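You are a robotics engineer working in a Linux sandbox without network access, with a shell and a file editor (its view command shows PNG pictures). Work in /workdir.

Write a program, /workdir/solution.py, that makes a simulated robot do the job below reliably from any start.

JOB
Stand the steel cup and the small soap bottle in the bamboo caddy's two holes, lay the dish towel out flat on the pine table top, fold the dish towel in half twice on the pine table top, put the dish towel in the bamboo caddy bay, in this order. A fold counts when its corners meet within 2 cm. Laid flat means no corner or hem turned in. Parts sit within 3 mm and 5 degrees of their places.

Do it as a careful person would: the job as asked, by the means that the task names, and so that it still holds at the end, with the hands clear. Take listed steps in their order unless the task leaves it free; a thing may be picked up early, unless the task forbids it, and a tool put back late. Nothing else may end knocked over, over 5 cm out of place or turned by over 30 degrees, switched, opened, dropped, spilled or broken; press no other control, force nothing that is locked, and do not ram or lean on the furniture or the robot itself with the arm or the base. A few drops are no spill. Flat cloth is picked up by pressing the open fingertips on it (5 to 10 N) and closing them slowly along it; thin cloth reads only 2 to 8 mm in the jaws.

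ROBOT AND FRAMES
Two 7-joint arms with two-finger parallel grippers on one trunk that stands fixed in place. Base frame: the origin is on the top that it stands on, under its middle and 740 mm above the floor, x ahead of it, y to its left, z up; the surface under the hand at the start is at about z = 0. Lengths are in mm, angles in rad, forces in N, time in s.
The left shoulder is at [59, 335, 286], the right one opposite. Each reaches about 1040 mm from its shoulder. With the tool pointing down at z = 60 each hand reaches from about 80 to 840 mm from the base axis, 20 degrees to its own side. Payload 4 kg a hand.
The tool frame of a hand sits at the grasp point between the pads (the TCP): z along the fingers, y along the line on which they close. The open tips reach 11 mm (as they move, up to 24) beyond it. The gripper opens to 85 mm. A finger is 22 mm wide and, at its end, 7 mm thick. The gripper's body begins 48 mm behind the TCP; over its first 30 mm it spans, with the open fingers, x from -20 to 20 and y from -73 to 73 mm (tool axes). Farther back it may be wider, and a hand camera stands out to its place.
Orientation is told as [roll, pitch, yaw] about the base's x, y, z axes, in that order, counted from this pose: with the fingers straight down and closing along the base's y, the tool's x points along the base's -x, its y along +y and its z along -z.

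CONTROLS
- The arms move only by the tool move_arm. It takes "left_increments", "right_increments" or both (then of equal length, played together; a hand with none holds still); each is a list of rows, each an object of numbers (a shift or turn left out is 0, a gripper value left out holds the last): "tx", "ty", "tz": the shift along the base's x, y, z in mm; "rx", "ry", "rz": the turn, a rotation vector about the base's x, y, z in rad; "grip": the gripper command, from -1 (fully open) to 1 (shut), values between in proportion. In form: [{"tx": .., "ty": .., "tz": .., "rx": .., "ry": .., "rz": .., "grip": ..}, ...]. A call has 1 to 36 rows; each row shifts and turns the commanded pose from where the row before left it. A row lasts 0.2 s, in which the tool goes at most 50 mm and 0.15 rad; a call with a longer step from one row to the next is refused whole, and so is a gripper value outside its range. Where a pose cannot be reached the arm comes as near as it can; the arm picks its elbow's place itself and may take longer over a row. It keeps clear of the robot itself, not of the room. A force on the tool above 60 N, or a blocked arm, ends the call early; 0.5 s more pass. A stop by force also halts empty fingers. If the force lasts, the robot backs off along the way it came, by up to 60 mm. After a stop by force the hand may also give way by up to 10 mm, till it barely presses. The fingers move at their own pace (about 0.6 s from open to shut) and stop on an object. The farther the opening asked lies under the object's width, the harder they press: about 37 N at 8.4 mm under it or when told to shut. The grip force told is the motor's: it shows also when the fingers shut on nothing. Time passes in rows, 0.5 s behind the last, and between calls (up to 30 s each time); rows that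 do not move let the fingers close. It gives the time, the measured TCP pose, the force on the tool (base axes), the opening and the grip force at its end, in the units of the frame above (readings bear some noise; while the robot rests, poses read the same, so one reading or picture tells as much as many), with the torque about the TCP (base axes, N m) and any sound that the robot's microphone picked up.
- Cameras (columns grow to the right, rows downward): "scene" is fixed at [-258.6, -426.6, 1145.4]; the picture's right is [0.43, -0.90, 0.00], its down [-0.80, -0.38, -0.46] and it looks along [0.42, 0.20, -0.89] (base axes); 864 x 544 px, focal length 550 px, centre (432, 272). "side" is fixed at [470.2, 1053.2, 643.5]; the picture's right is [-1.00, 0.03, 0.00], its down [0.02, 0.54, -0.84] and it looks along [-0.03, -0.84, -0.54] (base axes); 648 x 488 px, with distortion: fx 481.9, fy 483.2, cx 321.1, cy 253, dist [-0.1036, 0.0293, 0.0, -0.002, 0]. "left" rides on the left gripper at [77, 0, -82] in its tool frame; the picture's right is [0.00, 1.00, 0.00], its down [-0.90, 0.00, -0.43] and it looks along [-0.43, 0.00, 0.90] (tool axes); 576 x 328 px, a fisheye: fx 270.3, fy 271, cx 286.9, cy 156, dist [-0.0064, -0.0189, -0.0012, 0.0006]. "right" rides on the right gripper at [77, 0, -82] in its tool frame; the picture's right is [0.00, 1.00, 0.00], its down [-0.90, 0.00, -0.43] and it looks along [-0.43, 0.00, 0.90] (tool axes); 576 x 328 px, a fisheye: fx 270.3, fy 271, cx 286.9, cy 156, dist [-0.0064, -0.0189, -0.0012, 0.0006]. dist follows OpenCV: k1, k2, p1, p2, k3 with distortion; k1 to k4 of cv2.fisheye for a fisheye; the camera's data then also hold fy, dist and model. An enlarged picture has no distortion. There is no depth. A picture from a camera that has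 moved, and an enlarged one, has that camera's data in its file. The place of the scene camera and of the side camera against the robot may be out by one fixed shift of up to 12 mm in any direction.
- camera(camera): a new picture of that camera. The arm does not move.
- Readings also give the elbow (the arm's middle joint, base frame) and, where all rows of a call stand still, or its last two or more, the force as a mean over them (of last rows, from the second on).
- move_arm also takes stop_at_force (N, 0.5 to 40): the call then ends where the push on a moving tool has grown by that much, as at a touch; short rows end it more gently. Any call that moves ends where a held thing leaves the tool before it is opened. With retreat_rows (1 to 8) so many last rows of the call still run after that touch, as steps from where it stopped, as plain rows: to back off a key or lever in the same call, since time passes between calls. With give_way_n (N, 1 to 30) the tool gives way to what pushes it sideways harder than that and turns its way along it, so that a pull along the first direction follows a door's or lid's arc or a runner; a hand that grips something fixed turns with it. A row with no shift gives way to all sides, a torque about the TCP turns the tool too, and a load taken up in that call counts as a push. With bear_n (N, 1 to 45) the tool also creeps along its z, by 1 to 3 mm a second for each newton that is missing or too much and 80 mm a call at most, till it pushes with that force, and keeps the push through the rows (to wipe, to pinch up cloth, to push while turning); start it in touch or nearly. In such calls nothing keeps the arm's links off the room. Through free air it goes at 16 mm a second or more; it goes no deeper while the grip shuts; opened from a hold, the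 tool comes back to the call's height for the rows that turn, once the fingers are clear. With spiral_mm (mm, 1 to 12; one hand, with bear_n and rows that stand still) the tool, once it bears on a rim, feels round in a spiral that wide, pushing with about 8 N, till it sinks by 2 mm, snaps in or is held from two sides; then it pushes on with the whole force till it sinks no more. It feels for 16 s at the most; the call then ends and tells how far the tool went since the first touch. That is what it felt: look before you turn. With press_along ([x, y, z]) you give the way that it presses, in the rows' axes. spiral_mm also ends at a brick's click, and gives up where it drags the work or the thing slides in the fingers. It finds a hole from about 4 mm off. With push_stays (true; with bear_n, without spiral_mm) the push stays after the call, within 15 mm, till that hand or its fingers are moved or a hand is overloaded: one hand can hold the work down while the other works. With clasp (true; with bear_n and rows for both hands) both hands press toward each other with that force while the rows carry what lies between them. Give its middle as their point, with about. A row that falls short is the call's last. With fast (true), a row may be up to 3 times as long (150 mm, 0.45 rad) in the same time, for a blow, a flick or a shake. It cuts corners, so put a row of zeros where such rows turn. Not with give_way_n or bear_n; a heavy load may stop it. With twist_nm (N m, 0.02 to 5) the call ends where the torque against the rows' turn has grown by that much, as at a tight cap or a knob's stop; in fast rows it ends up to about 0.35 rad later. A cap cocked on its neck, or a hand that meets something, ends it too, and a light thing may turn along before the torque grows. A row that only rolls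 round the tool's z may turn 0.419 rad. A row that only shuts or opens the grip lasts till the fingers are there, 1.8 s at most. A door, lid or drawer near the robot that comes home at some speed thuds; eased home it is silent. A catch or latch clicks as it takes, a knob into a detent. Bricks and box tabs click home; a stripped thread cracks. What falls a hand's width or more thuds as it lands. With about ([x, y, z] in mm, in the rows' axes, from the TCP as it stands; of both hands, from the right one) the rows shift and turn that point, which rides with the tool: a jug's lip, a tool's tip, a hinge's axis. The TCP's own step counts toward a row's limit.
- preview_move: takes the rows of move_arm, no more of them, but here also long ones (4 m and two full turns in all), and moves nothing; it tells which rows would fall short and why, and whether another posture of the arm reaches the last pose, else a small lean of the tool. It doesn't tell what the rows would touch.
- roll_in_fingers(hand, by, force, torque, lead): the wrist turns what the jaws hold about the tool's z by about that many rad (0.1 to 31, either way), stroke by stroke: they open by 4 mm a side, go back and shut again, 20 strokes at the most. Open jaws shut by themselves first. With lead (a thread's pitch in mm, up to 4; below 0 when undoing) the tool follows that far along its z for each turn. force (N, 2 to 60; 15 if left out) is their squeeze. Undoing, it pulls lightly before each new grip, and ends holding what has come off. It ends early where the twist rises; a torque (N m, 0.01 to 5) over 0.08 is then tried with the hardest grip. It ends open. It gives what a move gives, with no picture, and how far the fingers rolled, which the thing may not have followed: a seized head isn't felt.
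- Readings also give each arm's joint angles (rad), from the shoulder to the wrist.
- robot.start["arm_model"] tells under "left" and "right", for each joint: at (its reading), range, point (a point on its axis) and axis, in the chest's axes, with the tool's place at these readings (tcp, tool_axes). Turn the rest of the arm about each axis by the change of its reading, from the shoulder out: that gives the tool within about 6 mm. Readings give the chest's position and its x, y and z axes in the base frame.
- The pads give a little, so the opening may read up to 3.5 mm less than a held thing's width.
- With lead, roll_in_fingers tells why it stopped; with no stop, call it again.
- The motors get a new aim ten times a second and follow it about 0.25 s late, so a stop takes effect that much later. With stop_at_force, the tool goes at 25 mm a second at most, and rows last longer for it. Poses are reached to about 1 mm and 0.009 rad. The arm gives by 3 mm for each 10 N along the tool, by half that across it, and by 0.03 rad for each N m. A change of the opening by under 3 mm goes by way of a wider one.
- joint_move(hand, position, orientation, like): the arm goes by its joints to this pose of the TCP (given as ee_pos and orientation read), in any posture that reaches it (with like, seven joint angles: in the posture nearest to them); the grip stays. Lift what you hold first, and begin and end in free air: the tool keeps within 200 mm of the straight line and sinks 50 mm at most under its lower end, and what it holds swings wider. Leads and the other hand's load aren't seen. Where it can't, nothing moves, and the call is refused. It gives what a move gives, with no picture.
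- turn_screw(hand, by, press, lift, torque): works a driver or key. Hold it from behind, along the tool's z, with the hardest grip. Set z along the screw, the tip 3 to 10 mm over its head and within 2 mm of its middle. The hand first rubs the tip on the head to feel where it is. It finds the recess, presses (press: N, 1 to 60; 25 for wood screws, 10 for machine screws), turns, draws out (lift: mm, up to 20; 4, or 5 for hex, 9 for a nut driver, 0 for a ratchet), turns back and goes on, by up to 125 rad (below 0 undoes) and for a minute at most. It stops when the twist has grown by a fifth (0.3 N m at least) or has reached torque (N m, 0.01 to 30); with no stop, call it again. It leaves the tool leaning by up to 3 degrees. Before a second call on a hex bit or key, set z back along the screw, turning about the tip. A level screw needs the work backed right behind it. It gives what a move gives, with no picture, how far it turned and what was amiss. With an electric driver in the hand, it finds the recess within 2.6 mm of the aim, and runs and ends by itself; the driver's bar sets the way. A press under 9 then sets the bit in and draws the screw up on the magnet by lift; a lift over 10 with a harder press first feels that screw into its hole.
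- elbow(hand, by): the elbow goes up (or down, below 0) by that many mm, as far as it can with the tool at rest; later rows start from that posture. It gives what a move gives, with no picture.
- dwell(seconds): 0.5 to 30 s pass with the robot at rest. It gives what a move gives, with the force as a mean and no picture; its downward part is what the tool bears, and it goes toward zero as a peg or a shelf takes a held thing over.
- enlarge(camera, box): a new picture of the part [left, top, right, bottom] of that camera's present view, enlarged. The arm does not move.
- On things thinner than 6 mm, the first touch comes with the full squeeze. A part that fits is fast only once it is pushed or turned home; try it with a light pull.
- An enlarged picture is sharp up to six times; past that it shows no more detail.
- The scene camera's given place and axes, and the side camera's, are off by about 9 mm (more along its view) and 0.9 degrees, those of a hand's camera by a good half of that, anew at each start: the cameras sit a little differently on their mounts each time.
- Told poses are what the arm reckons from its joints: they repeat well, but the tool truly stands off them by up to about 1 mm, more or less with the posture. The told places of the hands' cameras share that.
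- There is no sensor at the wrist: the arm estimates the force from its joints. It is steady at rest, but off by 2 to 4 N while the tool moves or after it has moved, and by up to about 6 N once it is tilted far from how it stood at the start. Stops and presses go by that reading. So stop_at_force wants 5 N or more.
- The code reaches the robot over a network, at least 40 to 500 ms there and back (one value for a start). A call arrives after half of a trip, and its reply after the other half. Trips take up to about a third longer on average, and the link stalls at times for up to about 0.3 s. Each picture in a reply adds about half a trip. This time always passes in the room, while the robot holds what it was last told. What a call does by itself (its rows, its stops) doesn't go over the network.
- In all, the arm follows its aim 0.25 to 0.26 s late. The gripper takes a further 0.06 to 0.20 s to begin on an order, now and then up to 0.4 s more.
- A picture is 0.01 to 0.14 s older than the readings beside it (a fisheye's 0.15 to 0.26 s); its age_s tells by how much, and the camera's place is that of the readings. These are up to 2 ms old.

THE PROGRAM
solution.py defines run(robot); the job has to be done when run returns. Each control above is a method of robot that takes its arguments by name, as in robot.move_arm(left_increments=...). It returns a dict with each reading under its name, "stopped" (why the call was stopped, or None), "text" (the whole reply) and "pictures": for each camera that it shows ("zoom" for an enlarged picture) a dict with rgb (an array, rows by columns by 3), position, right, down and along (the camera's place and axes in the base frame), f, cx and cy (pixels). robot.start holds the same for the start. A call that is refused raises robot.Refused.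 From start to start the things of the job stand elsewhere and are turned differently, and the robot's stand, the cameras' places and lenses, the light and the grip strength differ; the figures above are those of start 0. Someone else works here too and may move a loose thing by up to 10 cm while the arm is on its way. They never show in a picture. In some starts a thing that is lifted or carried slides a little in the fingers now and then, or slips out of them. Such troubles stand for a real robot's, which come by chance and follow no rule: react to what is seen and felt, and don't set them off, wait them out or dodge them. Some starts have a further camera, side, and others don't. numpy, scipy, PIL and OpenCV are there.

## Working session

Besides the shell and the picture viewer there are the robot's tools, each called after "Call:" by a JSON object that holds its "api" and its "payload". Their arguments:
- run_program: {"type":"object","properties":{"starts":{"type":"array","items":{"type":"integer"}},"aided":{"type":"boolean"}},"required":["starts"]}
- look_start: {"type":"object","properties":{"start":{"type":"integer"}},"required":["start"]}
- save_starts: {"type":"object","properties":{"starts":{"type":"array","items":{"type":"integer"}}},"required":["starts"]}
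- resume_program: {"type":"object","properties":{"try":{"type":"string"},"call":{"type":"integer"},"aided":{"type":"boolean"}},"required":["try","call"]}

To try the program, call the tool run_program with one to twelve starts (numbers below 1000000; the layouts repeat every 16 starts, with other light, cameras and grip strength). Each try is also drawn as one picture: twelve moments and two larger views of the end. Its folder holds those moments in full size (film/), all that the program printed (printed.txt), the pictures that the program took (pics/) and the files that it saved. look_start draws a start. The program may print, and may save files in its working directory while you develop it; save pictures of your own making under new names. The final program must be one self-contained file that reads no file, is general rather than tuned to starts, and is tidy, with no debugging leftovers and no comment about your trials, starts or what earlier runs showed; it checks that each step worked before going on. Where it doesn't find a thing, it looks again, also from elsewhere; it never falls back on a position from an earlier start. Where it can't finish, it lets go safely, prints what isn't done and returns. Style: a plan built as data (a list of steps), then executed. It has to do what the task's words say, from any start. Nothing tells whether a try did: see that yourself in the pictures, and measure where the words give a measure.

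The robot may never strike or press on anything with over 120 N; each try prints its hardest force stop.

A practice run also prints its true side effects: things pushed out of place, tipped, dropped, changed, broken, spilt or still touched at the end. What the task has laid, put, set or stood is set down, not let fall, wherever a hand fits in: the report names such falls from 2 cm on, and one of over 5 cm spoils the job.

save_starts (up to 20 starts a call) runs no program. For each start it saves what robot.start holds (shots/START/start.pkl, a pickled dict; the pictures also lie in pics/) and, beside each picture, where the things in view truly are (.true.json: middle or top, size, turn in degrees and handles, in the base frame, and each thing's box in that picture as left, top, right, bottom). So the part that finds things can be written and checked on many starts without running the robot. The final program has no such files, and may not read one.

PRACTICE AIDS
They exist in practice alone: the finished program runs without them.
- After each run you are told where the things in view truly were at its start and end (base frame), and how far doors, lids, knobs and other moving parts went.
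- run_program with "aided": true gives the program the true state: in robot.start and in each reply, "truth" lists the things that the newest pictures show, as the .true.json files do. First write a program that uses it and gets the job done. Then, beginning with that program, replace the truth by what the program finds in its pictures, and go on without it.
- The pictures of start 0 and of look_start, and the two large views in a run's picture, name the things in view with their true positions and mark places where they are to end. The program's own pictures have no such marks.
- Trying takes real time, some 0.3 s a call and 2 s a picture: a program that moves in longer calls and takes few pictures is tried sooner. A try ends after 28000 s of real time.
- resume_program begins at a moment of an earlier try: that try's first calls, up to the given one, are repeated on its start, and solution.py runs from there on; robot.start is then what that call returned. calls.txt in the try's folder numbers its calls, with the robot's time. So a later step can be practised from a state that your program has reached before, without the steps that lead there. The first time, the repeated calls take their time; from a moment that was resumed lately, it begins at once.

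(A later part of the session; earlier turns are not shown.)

View /workdir/tmp/scenes0.png

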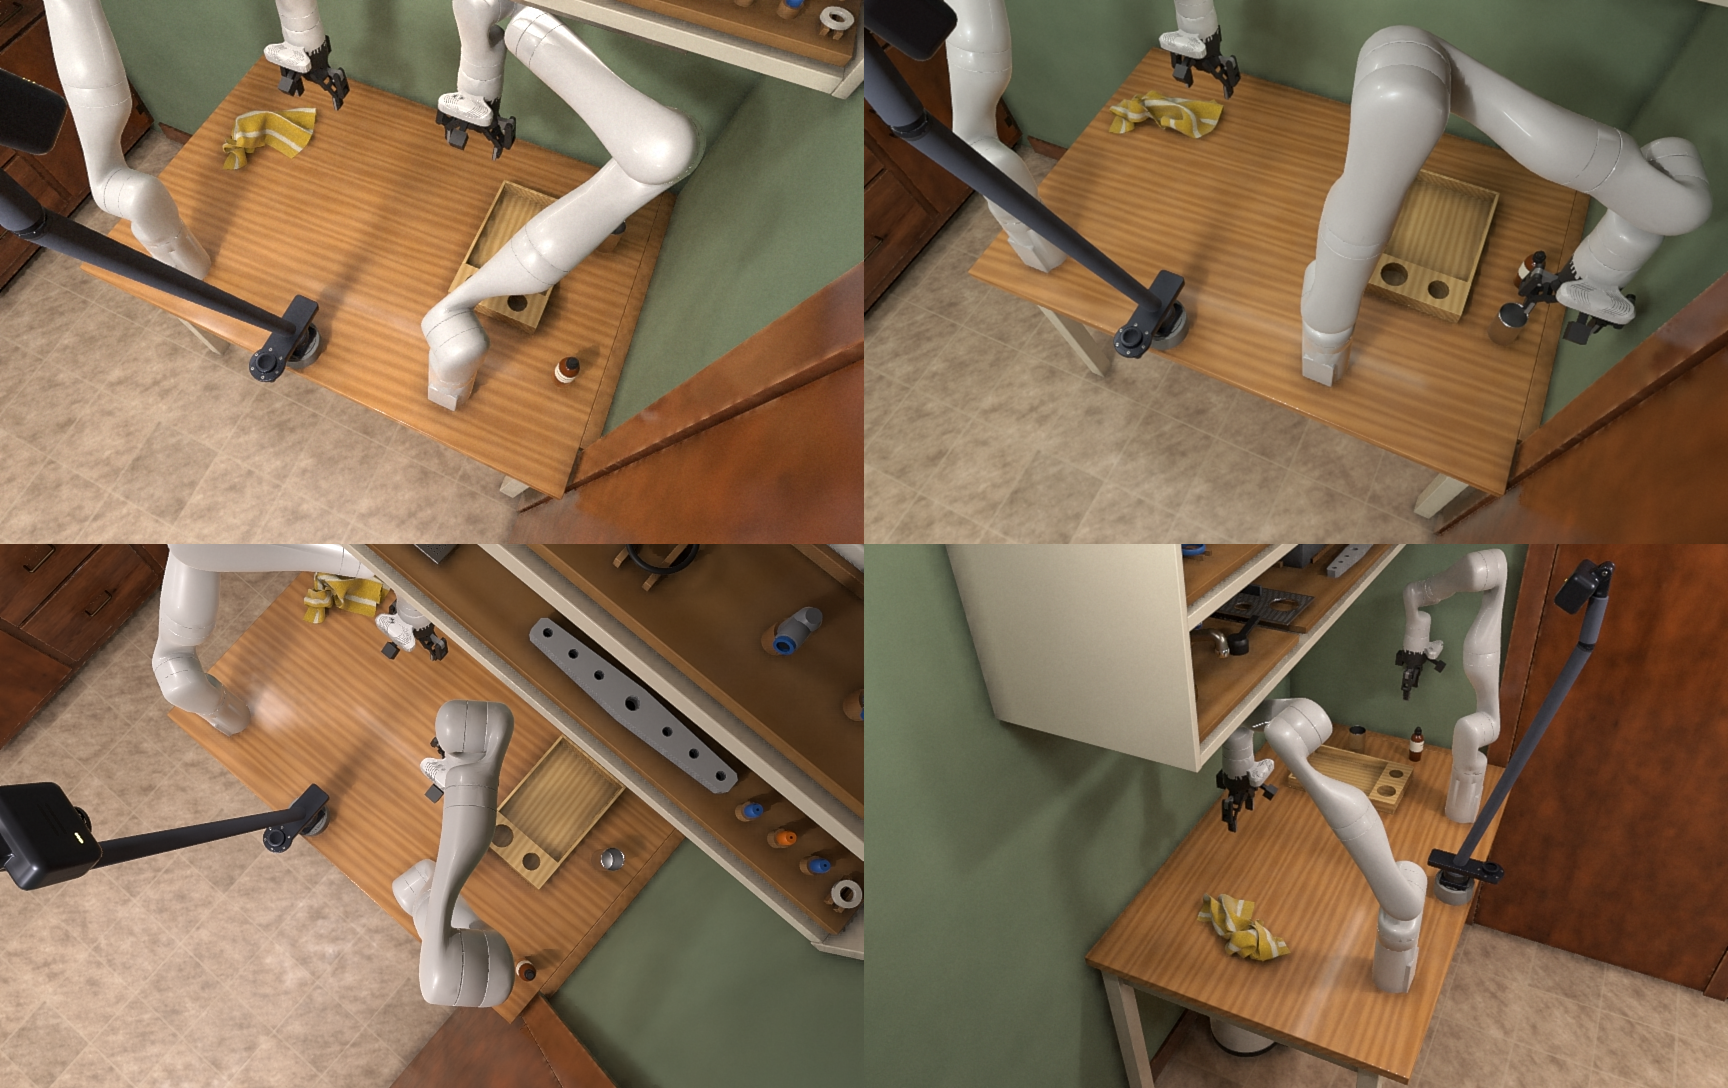

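View /workdir/tmp/scenes4.png

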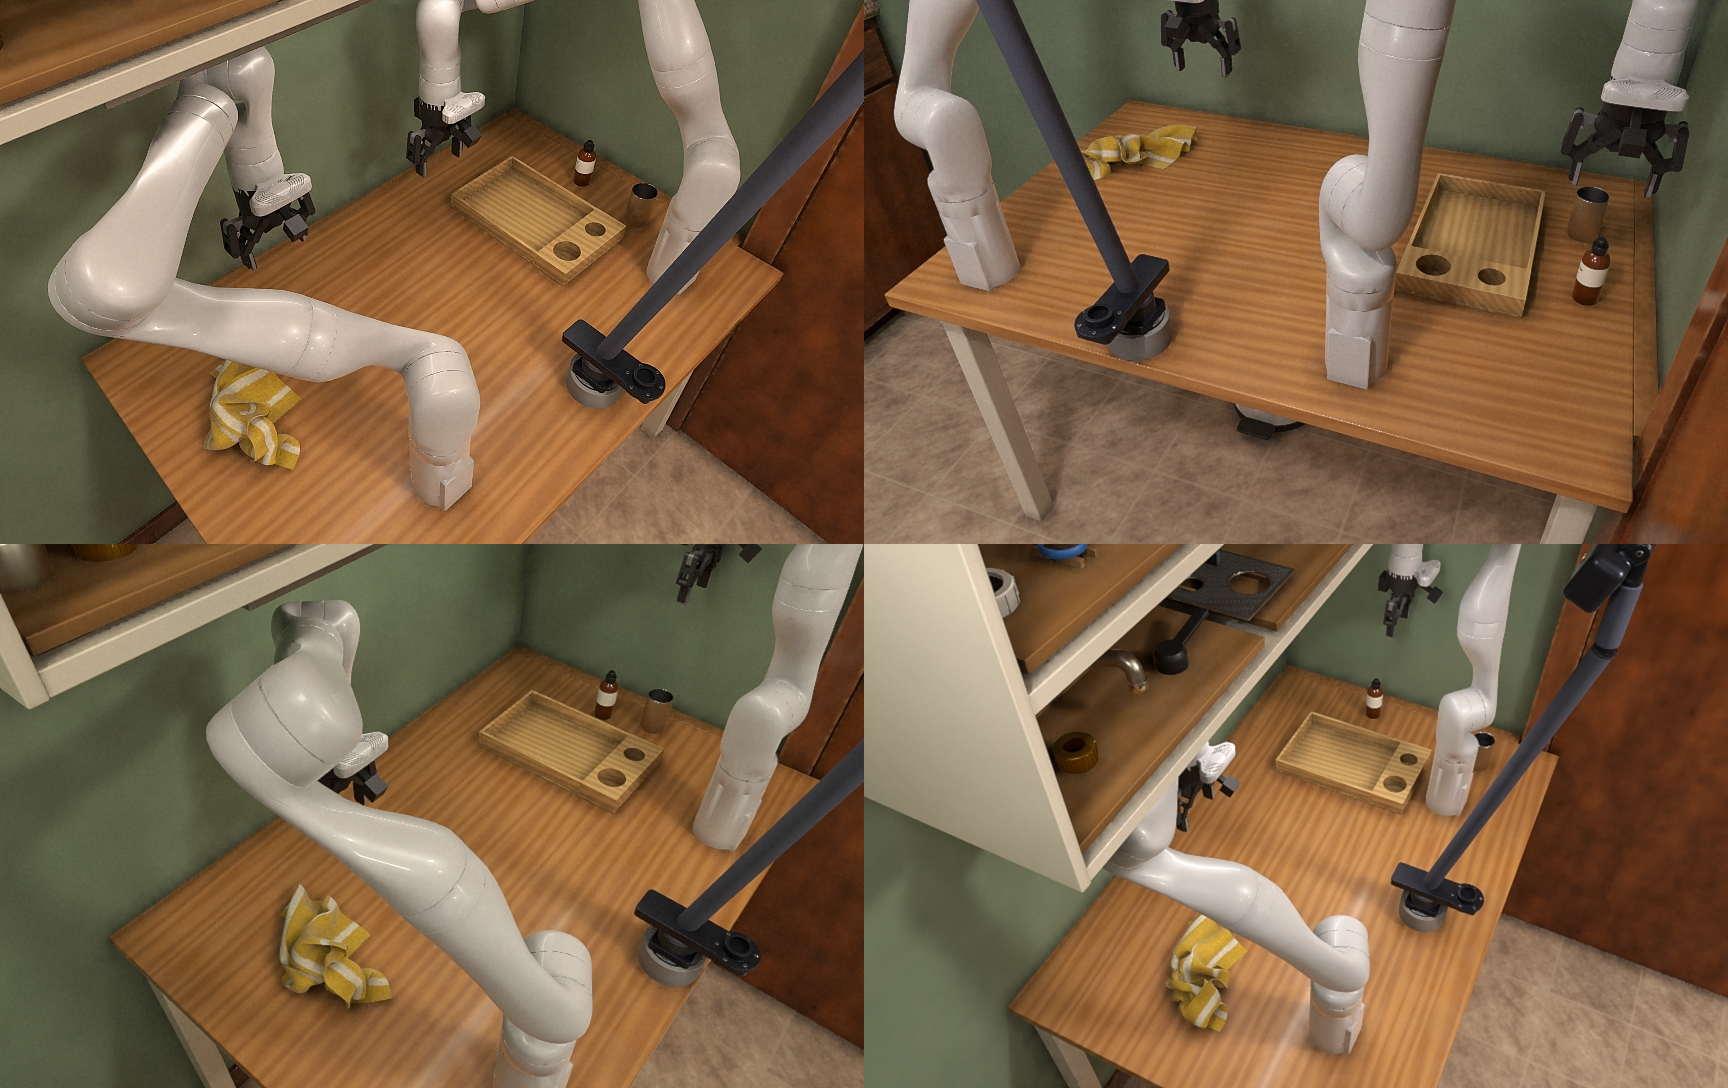

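View /workdir/tmp/scenes8.png

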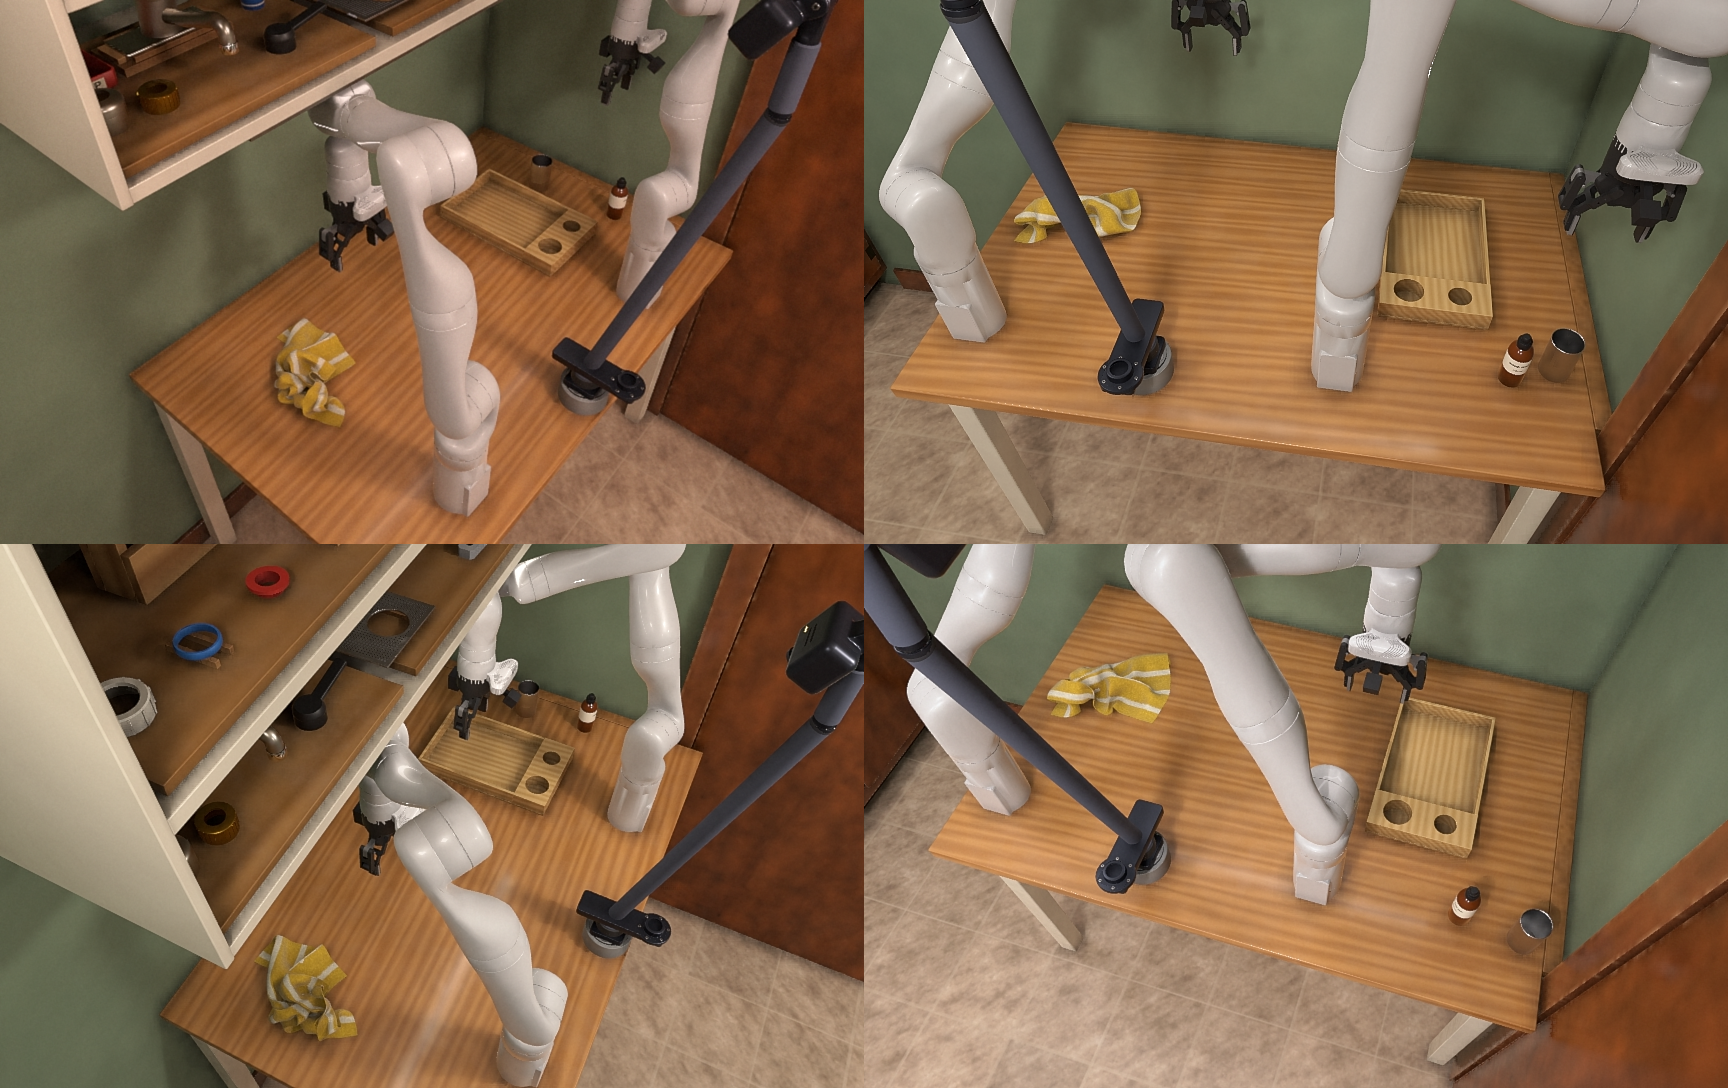

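View /workdir/tmp/scenes12.png

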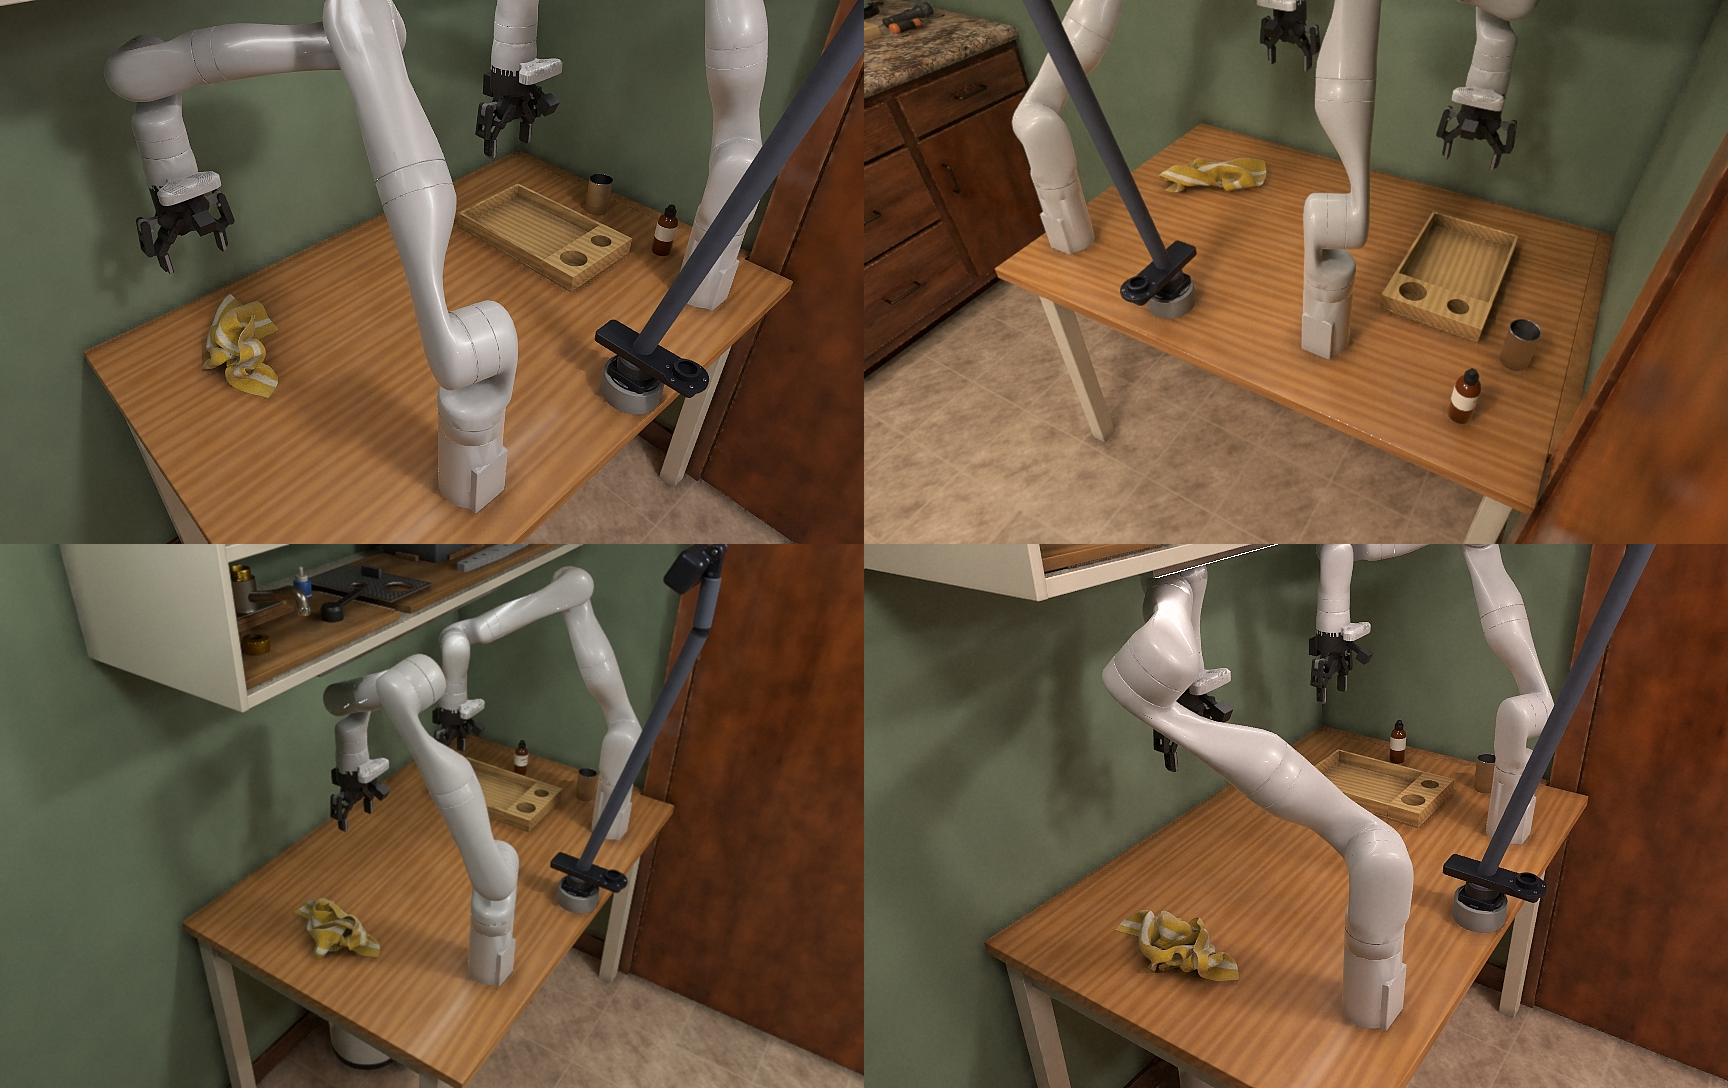

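```bash
cd /workdir; cat > tmp/tri.py <<'E'
import pickle, json, numpy as np
def load(i):
    s=pickle.load(open(f'shots/{i}/start.pkl','rb'))
    th={}
    for c in s['pictures']:
        for t in json.load(open(f'shots/{i}/pics/000_{c}.true.json'))['things']: th[t['name']]=t
    return s,th
def tri(obs):
    A=np.zeros((3,3));b=np.zeros(3)
    for i,(u,v) in obs.items():
        s,th=load(i);p=s['pictures']['scene'];T=np.array(th['pine table top']['top'])
        d=p['along']+p['right']*(u-p['cx'])/p['f']+p['down']*(v-p['cy'])/p['f'];d/=np.linalg.norm(d)
        M=np.eye(3)-np.outer(d,d);A+=M;b+=M@(p['position']-T)
    return np.linalg.solve(A,b)
print('shelf front low left',tri({3:(334,226),7:(223,346),8:(123,208),10:(228,422),14:(243,167),15:(174,56),6:(28,164)}))
print('shelf back low left',tri({3:(134,175),14:(88,114)}))
print('table back right',tri({4:(516,110),6:(520,103),8:(484,128),9:(700,172),11:(725,149),13:(748,235),0:(676,196)}))
E
python3 tmp/tri.py
python3 -c "
import pickle, cv2, numpy as np
ims=[pickle.load(open(f'/workdir/shots/{i}/start.pkl','rb'))['pictures']['left']['rgb'] for i in [4,6,12,14,15,8]]
m=np.vstack([np.hstack(ims[k:k+2]) for k in (0,2,4)])
cv2.imwrite('/workdir/tmp/a.png',m[...,::-1])
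"
```

```text
shelf front low left [ -8.88459403 649.56033056 709.74567517]
shelf back low left [350.44238499 677.606489   728.50883145]
table back right [ 386.44148317 -609.43871306    6.86131185]
```

View /workdir/tmp/a.png

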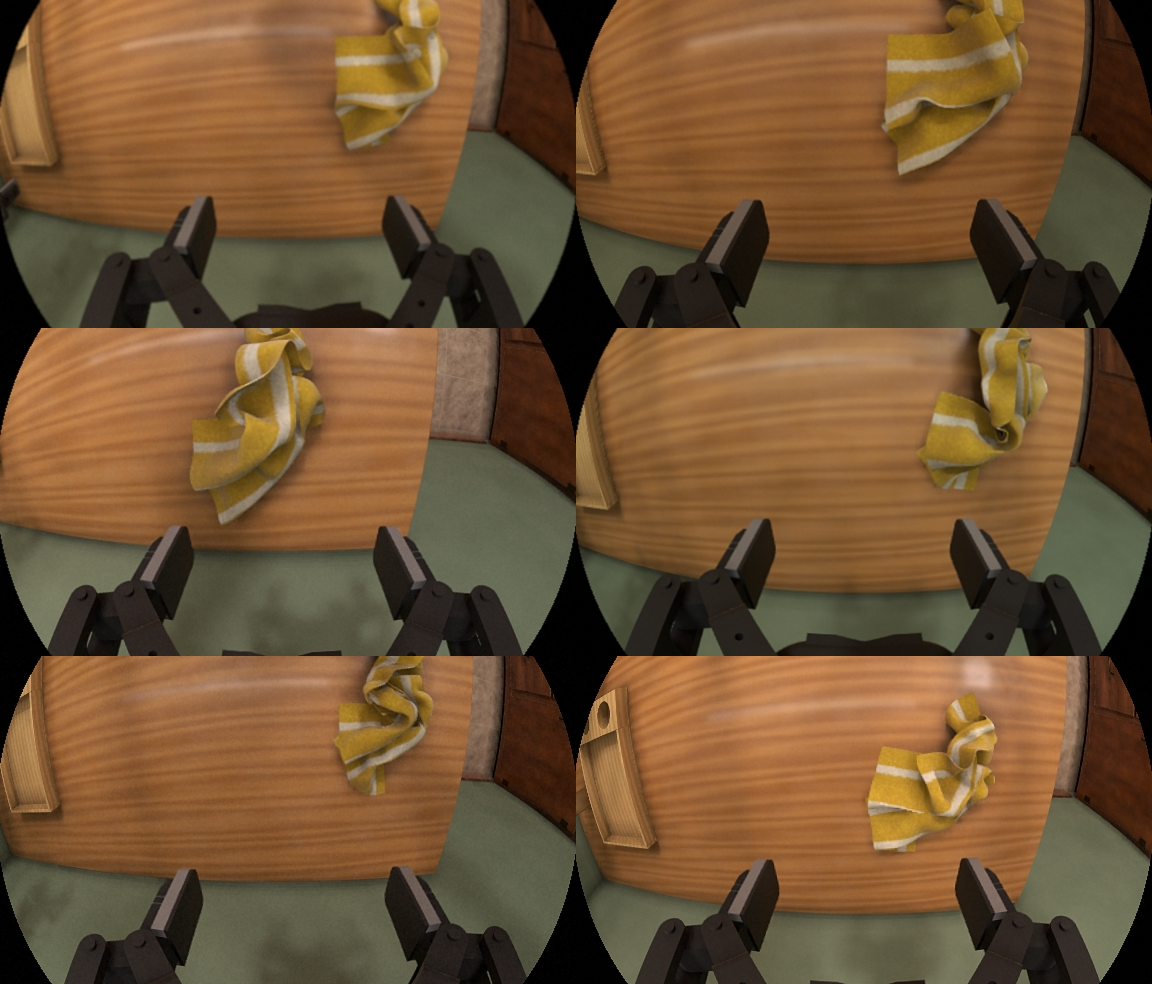

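```bash
cd /workdir; mkdir -p dev; cat > dev/base0.py <<'E'
import numpy as np, cv2, pickle, time
from scipy.spatial.transform import Rotation as Rot
R0=np.diag([-1.,1.,-1.])
def ori(roll=0,pitch=0,yaw=0): return Rot.from_euler('xyz',[roll,pitch,yaw]).as_matrix()@R0
class B:
    def __init__(s,robot):
        s.r=robot; s.last=robot.start; s.n=0
    def pos(s,h): return np.array(s.last[h+'_ee_pos'],float)
    def rot(s,h): return ori(*s.last[h+'_orientation'])
    def take(s,res,tag=''):
        if 'left_ee_pos' in res: s.last=res
        return res
    def say(s,tag,hands=('left','right')):
        r=s.last
        print(tag,'t',r['time_s'],'stop',r['stopped'],*[f"| {h} {r[h+'_ee_pos']} {r[h+'_orientation']} F{r[h+'_wrist_force']} gap {r[h+'_finger_gap']} ff {r[h+'_finger_force']} el {r[h+'_elbow']}" for h in hands])
    def go(s,step=40,turn=0.13,pre=0,post=0,**kw):
        goals={h:kw.pop(h) for h in ('left','right') if h in kw}
        n=1;d={}
        for h,g in goals.items():
            p,R,grip=(list(g)+[None,None])[:3]
            dp=np.zeros(3) if p is None else np.array(p,float)-s.pos(h)
            dr=np.zeros(3) if R is None else Rot.from_matrix(R@s.rot(h).T).as_rotvec()
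            n=max(n,int(np.ceil(np.linalg.norm(dp)/step)),int(np.ceil(np.linalg.norm(dr)/turn)))
            d[h]=(dp,dr,grip)
        rows={}
        for h,(dp,dr,grip) in d.items():
            row=dict(zip(('tx','ty','tz','rx','ry','rz'),map(float,np.r_[dp,dr]/n)))
            if grip is not None: row['grip']=float(grip)
            rows[h]=[dict(row) for _ in range(n)]+[{'tx':0.} for _ in range(post)]
        N=n+post
        for k in range(0,N,36):
            res=s.take(s.r.move_arm(**{h+'_increments':v[k:k+36] for h,v in rows.items()},**kw))
            if res['stopped']: break
        return res
    def rows(s,**kw):
        return s.take(s.r.move_arm(**kw))
    def truth(s,name,res=None):
        res=res or s.r.camera(camera='scene')
        t=res['truth']
        t=t['things'] if isinstance(t,dict) else t
        for x in t:
            if x['name']==name: return x
def gv(mm): return 1-2*mm/85.
E
cat > dev/e1.py <<'E'
def run(robot):
    b=B(robot)
    print(type(robot.start['truth']), robot.start['truth'])
    t0=time.time()
    r=b.go(left=([430,370,250],ori(0,0.3,0)))
    print(r['text']); print(r.keys(), r['pictures'].keys(), time.time()-t0)
    r=robot.camera(camera='left'); print(r['text']); print(r.keys(), time.time()-t0)
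    r=robot.enlarge(camera='left',box=[150,20,430,300]); print(r['text']); print({k:(v if k!='rgb' else v.shape) for k,v in r['pictures']['zoom'].items()}, time.time()-t0)
    r=robot.enlarge(camera='left',box=[0,0,576,328]); print({k:(v if k!='rgb' else v.shape) for k,v in r['pictures']['zoom'].items()}, time.time()-t0)
    r=robot.enlarge(camera='left',box=[250,120,330,180]); print({k:(v if k!='rgb' else v.shape) for k,v in r['pictures']['zoom'].items()}, time.time()-t0)
    r=robot.preview_move(left_increments=[{'tx':100},{'tx':600}]); print(r)
    c=np.array(b.truth('dish towel')['own_corners'][3])
    p=c+[12,18,0]
    b.go(left=([p[0],p[1],70],ori(0,0,0),gv(40)));b.say('over',['left'])
    b.go(left=([p[0],p[1],5],None),step=5,stop_at_force=6);b.say('touch',['left']); print(time.time()-t0)
    robot.camera(camera='left')
    b.rows(left_increments=[{'grip':g} for g in np.linspace(gv(36),1,8)]+[{'grip':1}]*2,bear_n=7);b.say('pinch',['left']); print(time.time()-t0)
    robot.camera(camera='left')
    b.go(left=([p[0]-60,p[1]-100,320],None));b.say('lift',['left']); print(time.time()-t0)
    robot.camera(camera='side');print(b.truth('dish towel'))
    b.go(left=([250,100,320],None));b.say('lift',['left']); print(time.time()-t0)
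    robot.camera(camera='side');print(b.truth('dish towel'))
E
cat dev/base0.py dev/e1.py > solution.py
```

```text
(no output)
```

Call:
{"api": "run_program", "payload": {"starts": [0], "aided": true}}

```text
start 0: the program ran to its end; ended at 25 s after 18 calls; force stops 0; side effects: dish towel is still touched; picture: runs/002_start0/film.png
truly, at the start (base frame, mm): steel brush cup middle [531.0, -520.0, 43.0], turned -88.0 degrees; small soap bottle middle [174.0, -535.0, 59.0], turned -99.0 degrees; dish towel middle [457.0, 392.0, 24.0], its own corners [[326.0, 427.0, 3.0], [436.0, 393.0, 2.0], [599.0, 332.0, 15.0], [430.0, 287.0, 1.0]], 24% lying open; pine table top top [348.0, -25.0, 0.0], turned -90.0 degrees; bamboo caddy bay top [444.0, -345.0, 6.0], turned -90.0 degrees; bamboo caddy middle [408.0, -345.0, 20.0], turned -90.0 degrees
truly, at the end (base frame, mm): steel brush cup middle [531.0, -520.0, 43.0], turned -88.0 degrees; small soap bottle middle [174.0, -535.0, 59.0], turned -99.0 degrees; dish towel middle [302.0, 163.0, 97.0], its own corners [[206.0, 279.0, 1.0], [414.0, 263.0, 1.0], [290.0, 61.0, 59.0], [247.0, 85.0, 283.0]], 31% lying open; pine table top top [348.0, -25.0, 0.0], turned -90.0 degrees; bamboo caddy bay top [444.0, -345.0, 6.0], turned -90.0 degrees; bamboo caddy middle [408.0, -345.0, 20.0], turned -90.0 degrees
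; short by 488.0 mm and 0.0 rad; no clear posture reaches the last pose from here)', 'truth': [{'name': 'steel brush cup', 'centre': [531.0, -520.0, 43.0], 'size': [55.0, 55.0, 85.0], 'yaw': -88.0, 'tilt': 0, 'foot_top_z': [0.0, 85.0]}, {'name': 'small soap bottle', 'centre': [174.0, -535.0, 59.0], 'size': [42.0, 42.0, 118.0], 'yaw': -99.0, 'tilt': 0, 'foot_top_z': [0.0, 118.0]}, {'name': 'dish towel', 'centre': [457.0, 392.0, 24.0], 'corners': [[447.0, 458.0, 23.0], [326.0, 427.0, 3.0], [498.0, 270.0, 13.0], [599.0, 332.0, 15.0]], 'top_z': 73.0, 'own_corners': [[326.0, 427.0, 3.0], [436.0, 393.0, 2.0], [599.0, 332.0, 15.0], [430.0, 287.0, 1.0]], 'lies_open': 0.24}, {'name': 'pine table top', 'top': [348.0, -25.0, 0.0], 'size': [1180.0, 790.0], 'yaw': -90.0}, {'name': 'bamboo caddy bay', 'top': [444.0, -345.0, 6.0], 'size': [190.0, 246.0], 'yaw': -90.0}, {'name': 'bamboo caddy', 'centre': [408.0, -345.0, 20.0], 'size': [206.0, 336.0, 40.0], 'yaw': -90.0, 'tilt': 0, 'foot_top_z': [0.0, 40.0]}], 'pictures': {}}
over t 9.2 stop None | left [441.8, 306.7, 69.2] [-0.002, 0.004, 0.002] F[2.0, -0.7, 0.6] gap 39.7 ff 0.0 el [287.1, 413.9, 629.9]
touch t 12.3 stop stopped in row 11 (left hand): the force on the tool changed by as much as was asked; the commanded pose now lies on the row's line, as far along as the tool got | left [442.7, 306.0, 24.2] [-0.002, 0.004, 0.0] F[-0.1, -0.9, 1.0] gap 39.7 ff 0.6 el [322.1, 405.9, 606.2]
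24.701179027557373
pinch t 17.1 stop None | left [443.1, 305.6, 26.1] [0.003, -0.002, 0.004] F[0.1, -1.9, 5.7] gap 1.7 ff 37.0 el [320.9, 405.0, 606.9]
45.39137029647827
lift t 20.4 stop None | left [381.2, 205.0, 316.5] [0.002, 0.0, 0.004] F[-0.2, -1.4, -2.3] gap 1.7 ff 37.1 el [118.9, 360.2, 702.0]
61.913798093795776
{'name': 'dish towel', 'centre': [412.0, 266.0, 95.0], 'corners': [[447.0, 414.0, 12.0], [291.0, 335.0, 1.0], [365.0, 153.0, 57.0], [494.0, 267.0, 29.0]], 'top_z': 300.0, 'own_corners': [[291.0, 335.0, 1.0], [446.0, 384.0, 1.0], [399.0, 154.0, 56.0], [377.0, 189.0, 281.0]], 'lies_open': 0.28}
lift t 23.6 stop None | left [249.2, 99.6, 319.6] [0.003, -0.002, 0.004] F[0.7, 0.0, -2.0] gap 1.7 ff 36.6 el [61.1, 339.1, 706.9]
75.89012956619263
{'name': 'dish towel', 'centre': [301.0, 163.0, 97.0], 'corners': [[422.0, 283.0, 13.0], [206.0, 279.0, 1.0], [230.0, 54.0, 57.0], [383.0, 146.0, 29.0]], 'top_z': 303.0, 'own_corners': [[206.0, 279.0, 1.0], [414.0, 263.0, 1.0], [278.0, 53.0, 58.0], [247.0, 85.0, 283.0]], 'lies_open': 0.32}
```

```bash
cd /workdir; ls runs/002_start0 runs/002_start0/*/; cat runs/002_start0/calls.txt | cut -c1-200; cut -c1-420 runs/002_start0/printed.txt | head -120 | grep -v -E "^(left|right|chest|time_s)"
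```

```text
runs/002_start0:
calls.txt
film
film.png
pics
printed.txt
solution.py

runs/002_start0/film/:
00_0s.png
01_5s.png
02_5s.png
03_6s.png
04_12s.png
05_12s.png
06_18s.png
07_18s.png
08_21s.png
09_25s.png
10_25s.png
11_25s.png

runs/002_start0/pics/:
000_left.json
000_left.png
000_right.json
000_right.png
000_scene.json
000_scene.png
000_side.json
000_side.png
002_left.json
002_left.png
003_zoom.json
003_zoom.png
004_zoom.json
004_zoom.png
005_zoom.json
005_zoom.png
008_scene.json
008_scene.png
012_left.json
012_left.png
014_left.json
014_left.png
017_side.json
017_side.png
018_scene.json
018_scene.png
020_side.json
020_side.png
021_scene.json
021_scene.png
1 2.7 s move_arm
2 3.1 s camera
3 3.8 s enlarge
4 4.4 s enlarge
5 5.1 s enlarge
6 5.8 s preview_move
7 6.2 s camera
8 9.2 s move_arm
9 12.3 s move_arm
10 12.8 s camera
11 17.1 s move_arm
12 17.7 s camera
13 20.4 s move_arm
14 20.8 s camera
15 21.4 s camera
16 23.6 s move_arm
17 24.0 s camera
18 24.7 s camera
<class 'list'> [{'name': 'steel brush cup', 'centre': [531.0, -520.0, 43.0], 'size': [55.0, 55.0, 85.0], 'yaw': -88.0, 'tilt': 0, 'foot_top_z': [0.0, 85.0]}, {'name': 'small soap bottle', 'centre': [174.0, -535.0, 59.0], 'size': [42.0, 42.0, 118.0], 'yaw': -99.0, 'tilt': 0, 'foot_top_z': [0.0, 118.0]}, {'name': 'dish towel', 'centre': [457.0, 392.0, 24.0], 'corners': [[447.0, 458.0, 23.0], [326.0, 427.0, 3.0], [498.0
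dict_keys(['stopped', 'text', 'time_s', 'left_ee_pos', 'left_orientation', 'left_wrist_force', 'left_torque', 'left_finger_gap', 'left_finger_force', 'left_joint angles', 'left_elbow', 'right_ee_pos', 'right_orientation', 'right_wrist_force', 'right_torque', 'right_finger_gap', 'right_finger_force', 'right_joint angles', 'right_elbow', "left joints allow a turn about the tool's z of", 'chest position', 'chest axes', 
taken
dict_keys(['stopped', 'text', 'taken', 'truth', 'pictures']) 5.884674072265625
1.64 times; it has an f, cx and cy of its own
{'position': array([380. , 369.4, 350.2]), 'right': array([-9.e-04,  1.e+00, -6.e-04]), 'down': array([0.9897, 0.001 , 0.1437]), 'along': array([ 1.437e-01, -4.000e-04, -9.897e-01]), 'f': 443.4, 'cx': 279.8, 'cy': 277.4, 'age_s': 0.153, 'rgb': (576, 576, 3)} 7.84963321685791
{'position': array([380. , 369.4, 350.3]), 'right': array([-9.e-04,  1.e+00, -6.e-04]), 'down': array([0.9896, 0.001 , 0.1438]), 'along': array([ 1.438e-01, -4.000e-04, -9.896e-01]), 'f': 134.3, 'cx': 287.8, 'cy': 287.8, 'age_s': 0.177, 'rgb': (576, 576, 3)} 9.83293604850769
{'position': array([380. , 369.4, 350.3]), 'right': array([-9.e-04,  1.e+00, -6.e-04]), 'down': array([0.9896, 0.001 , 0.1438]), 'along': array([ 1.438e-01, -4.000e-04, -9.896e-01]), 'f': 1919.2, 'cx': 265.2, 'cy': 331.1, 'age_s': 0.154, 'rgb': (576, 576, 3)} 11.73056173324585
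{'stopped': None, 'text': 'left hand would fall short: row 2 (row 2: joint 6, 7 at its end (1 is at the shoulder); short by 488.0 mm and 0.0 rad; no clear posture reaches the last pose from here)', 'left hand would fall short': 'row 2 (row 2: joint 6, 7 at its end (1 is at the shoulder); short by 488.0 mm and 0.0 rad; no clear posture reaches the last pose from here)', 'truth': [{'name': 'steel brush cup', 'centre': 
over t 9.2 stop None | left [441.8, 306.7, 69.2] [-0.002, 0.004, 0.002] F[2.0, -0.7, 0.6] gap 39.7 ff 0.0 el [287.1, 413.9, 629.9]
touch t 12.3 stop stopped in row 11 (left hand): the force on the tool changed by as much as was asked; the commanded pose now lies on the row's line, as far along as the tool got | left [442.7, 306.0, 24.2] [-0.002, 0.004, 0.0] F[-0.1, -0.9, 1.0] gap 39.7 ff 0.6 el [322.1, 405.9, 606.2]
24.701179027557373
pinch t 17.1 stop None | left [443.1, 305.6, 26.1] [0.003, -0.002, 0.004] F[0.1, -1.9, 5.7] gap 1.7 ff 37.0 el [320.9, 405.0, 606.9]
45.39137029647827
lift t 20.4 stop None | left [381.2, 205.0, 316.5] [0.002, 0.0, 0.004] F[-0.2, -1.4, -2.3] gap 1.7 ff 37.1 el [118.9, 360.2, 702.0]
61.913798093795776
{'name': 'dish towel', 'centre': [412.0, 266.0, 95.0], 'corners': [[447.0, 414.0, 12.0], [291.0, 335.0, 1.0], [365.0, 153.0, 57.0], [494.0, 267.0, 29.0]], 'top_z': 300.0, 'own_corners': [[291.0, 335.0, 1.0], [446.0, 384.0, 1.0], [399.0, 154.0, 56.0], [377.0, 189.0, 281.0]], 'lies_open': 0.28}
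lift t 23.6 stop None | left [249.2, 99.6, 319.6] [0.003, -0.002, 0.004] F[0.7, 0.0, -2.0] gap 1.7 ff 36.6 el [61.1, 339.1, 706.9]
75.89012956619263
{'name': 'dish towel', 'centre': [301.0, 163.0, 97.0], 'corners': [[422.0, 283.0, 13.0], [206.0, 279.0, 1.0], [230.0, 54.0, 57.0], [383.0, 146.0, 29.0]], 'top_z': 303.0, 'own_corners': [[206.0, 279.0, 1.0], [414.0, 263.0, 1.0], [278.0, 53.0, 58.0], [247.0, 85.0, 283.0]], 'lies_open': 0.32}
```

View /workdir/runs/002_start0/film.png

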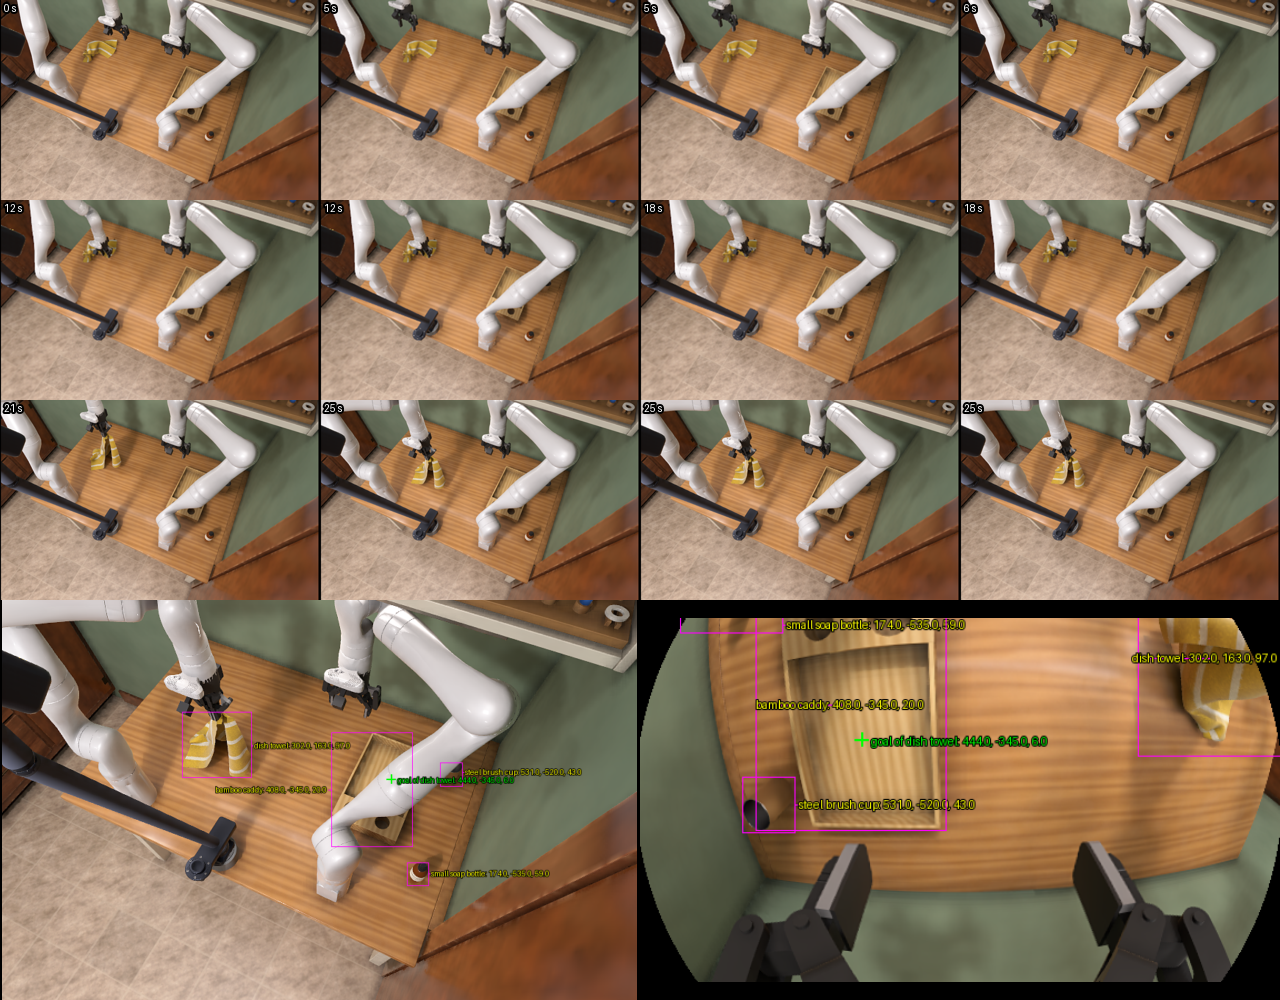

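```bash
cd /workdir; cat > dev/mont.py <<'E'
import sys, cv2, numpy as np
def mont(files,out,cols=3,w=480):
    ims=[]
    for f in files:
        im=cv2.imread(f) if isinstance(f,str) else f
        im=cv2.resize(im,(w,int(im.shape[0]*w/im.shape[1])),interpolation=cv2.INTER_AREA)
        if isinstance(f,str): cv2.putText(im,f.split('/')[-1][:-4],(3,14),0,0.45,(255,255,0),1)
        ims.append(im)
    rows=[]
    for k in range(0,len(ims),cols):
        r=ims[k:k+cols];h=max(i.shape[0] for i in r)
        r=[np.pad(i,((0,h-i.shape[0]),(0,0),(0,0))) for i in r]
        row=np.hstack(r);rows.append(np.pad(row,((0,0),(0,cols*w-row.shape[1]),(0,0))))
    cv2.imwrite(out,np.vstack(rows))
if __name__=='__main__':
    mont(sys.argv[3:],'/workdir/tmp/a.png',int(sys.argv[1]),int(sys.argv[2]))
E
cd runs/002_start0/pics; python3 ../../../dev/mont.py 3 520 003_zoom.png 004_zoom.png 005_zoom.png 012_left.png 014_left.png 020_side.png; grep -i "allow" ../printed.txt | head -2 | cut -c1-200
```

```text
left joints allow a turn about the tool's z of: [0.873, -6.283]
dict_keys(['stopped', 'text', 'time_s', 'left_ee_pos', 'left_orientation', 'left_wrist_force', 'left_torque', 'left_finger_gap', 'left_finger_force', 'left_joint angles', 'left_elbow', 'right_ee_pos',
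```

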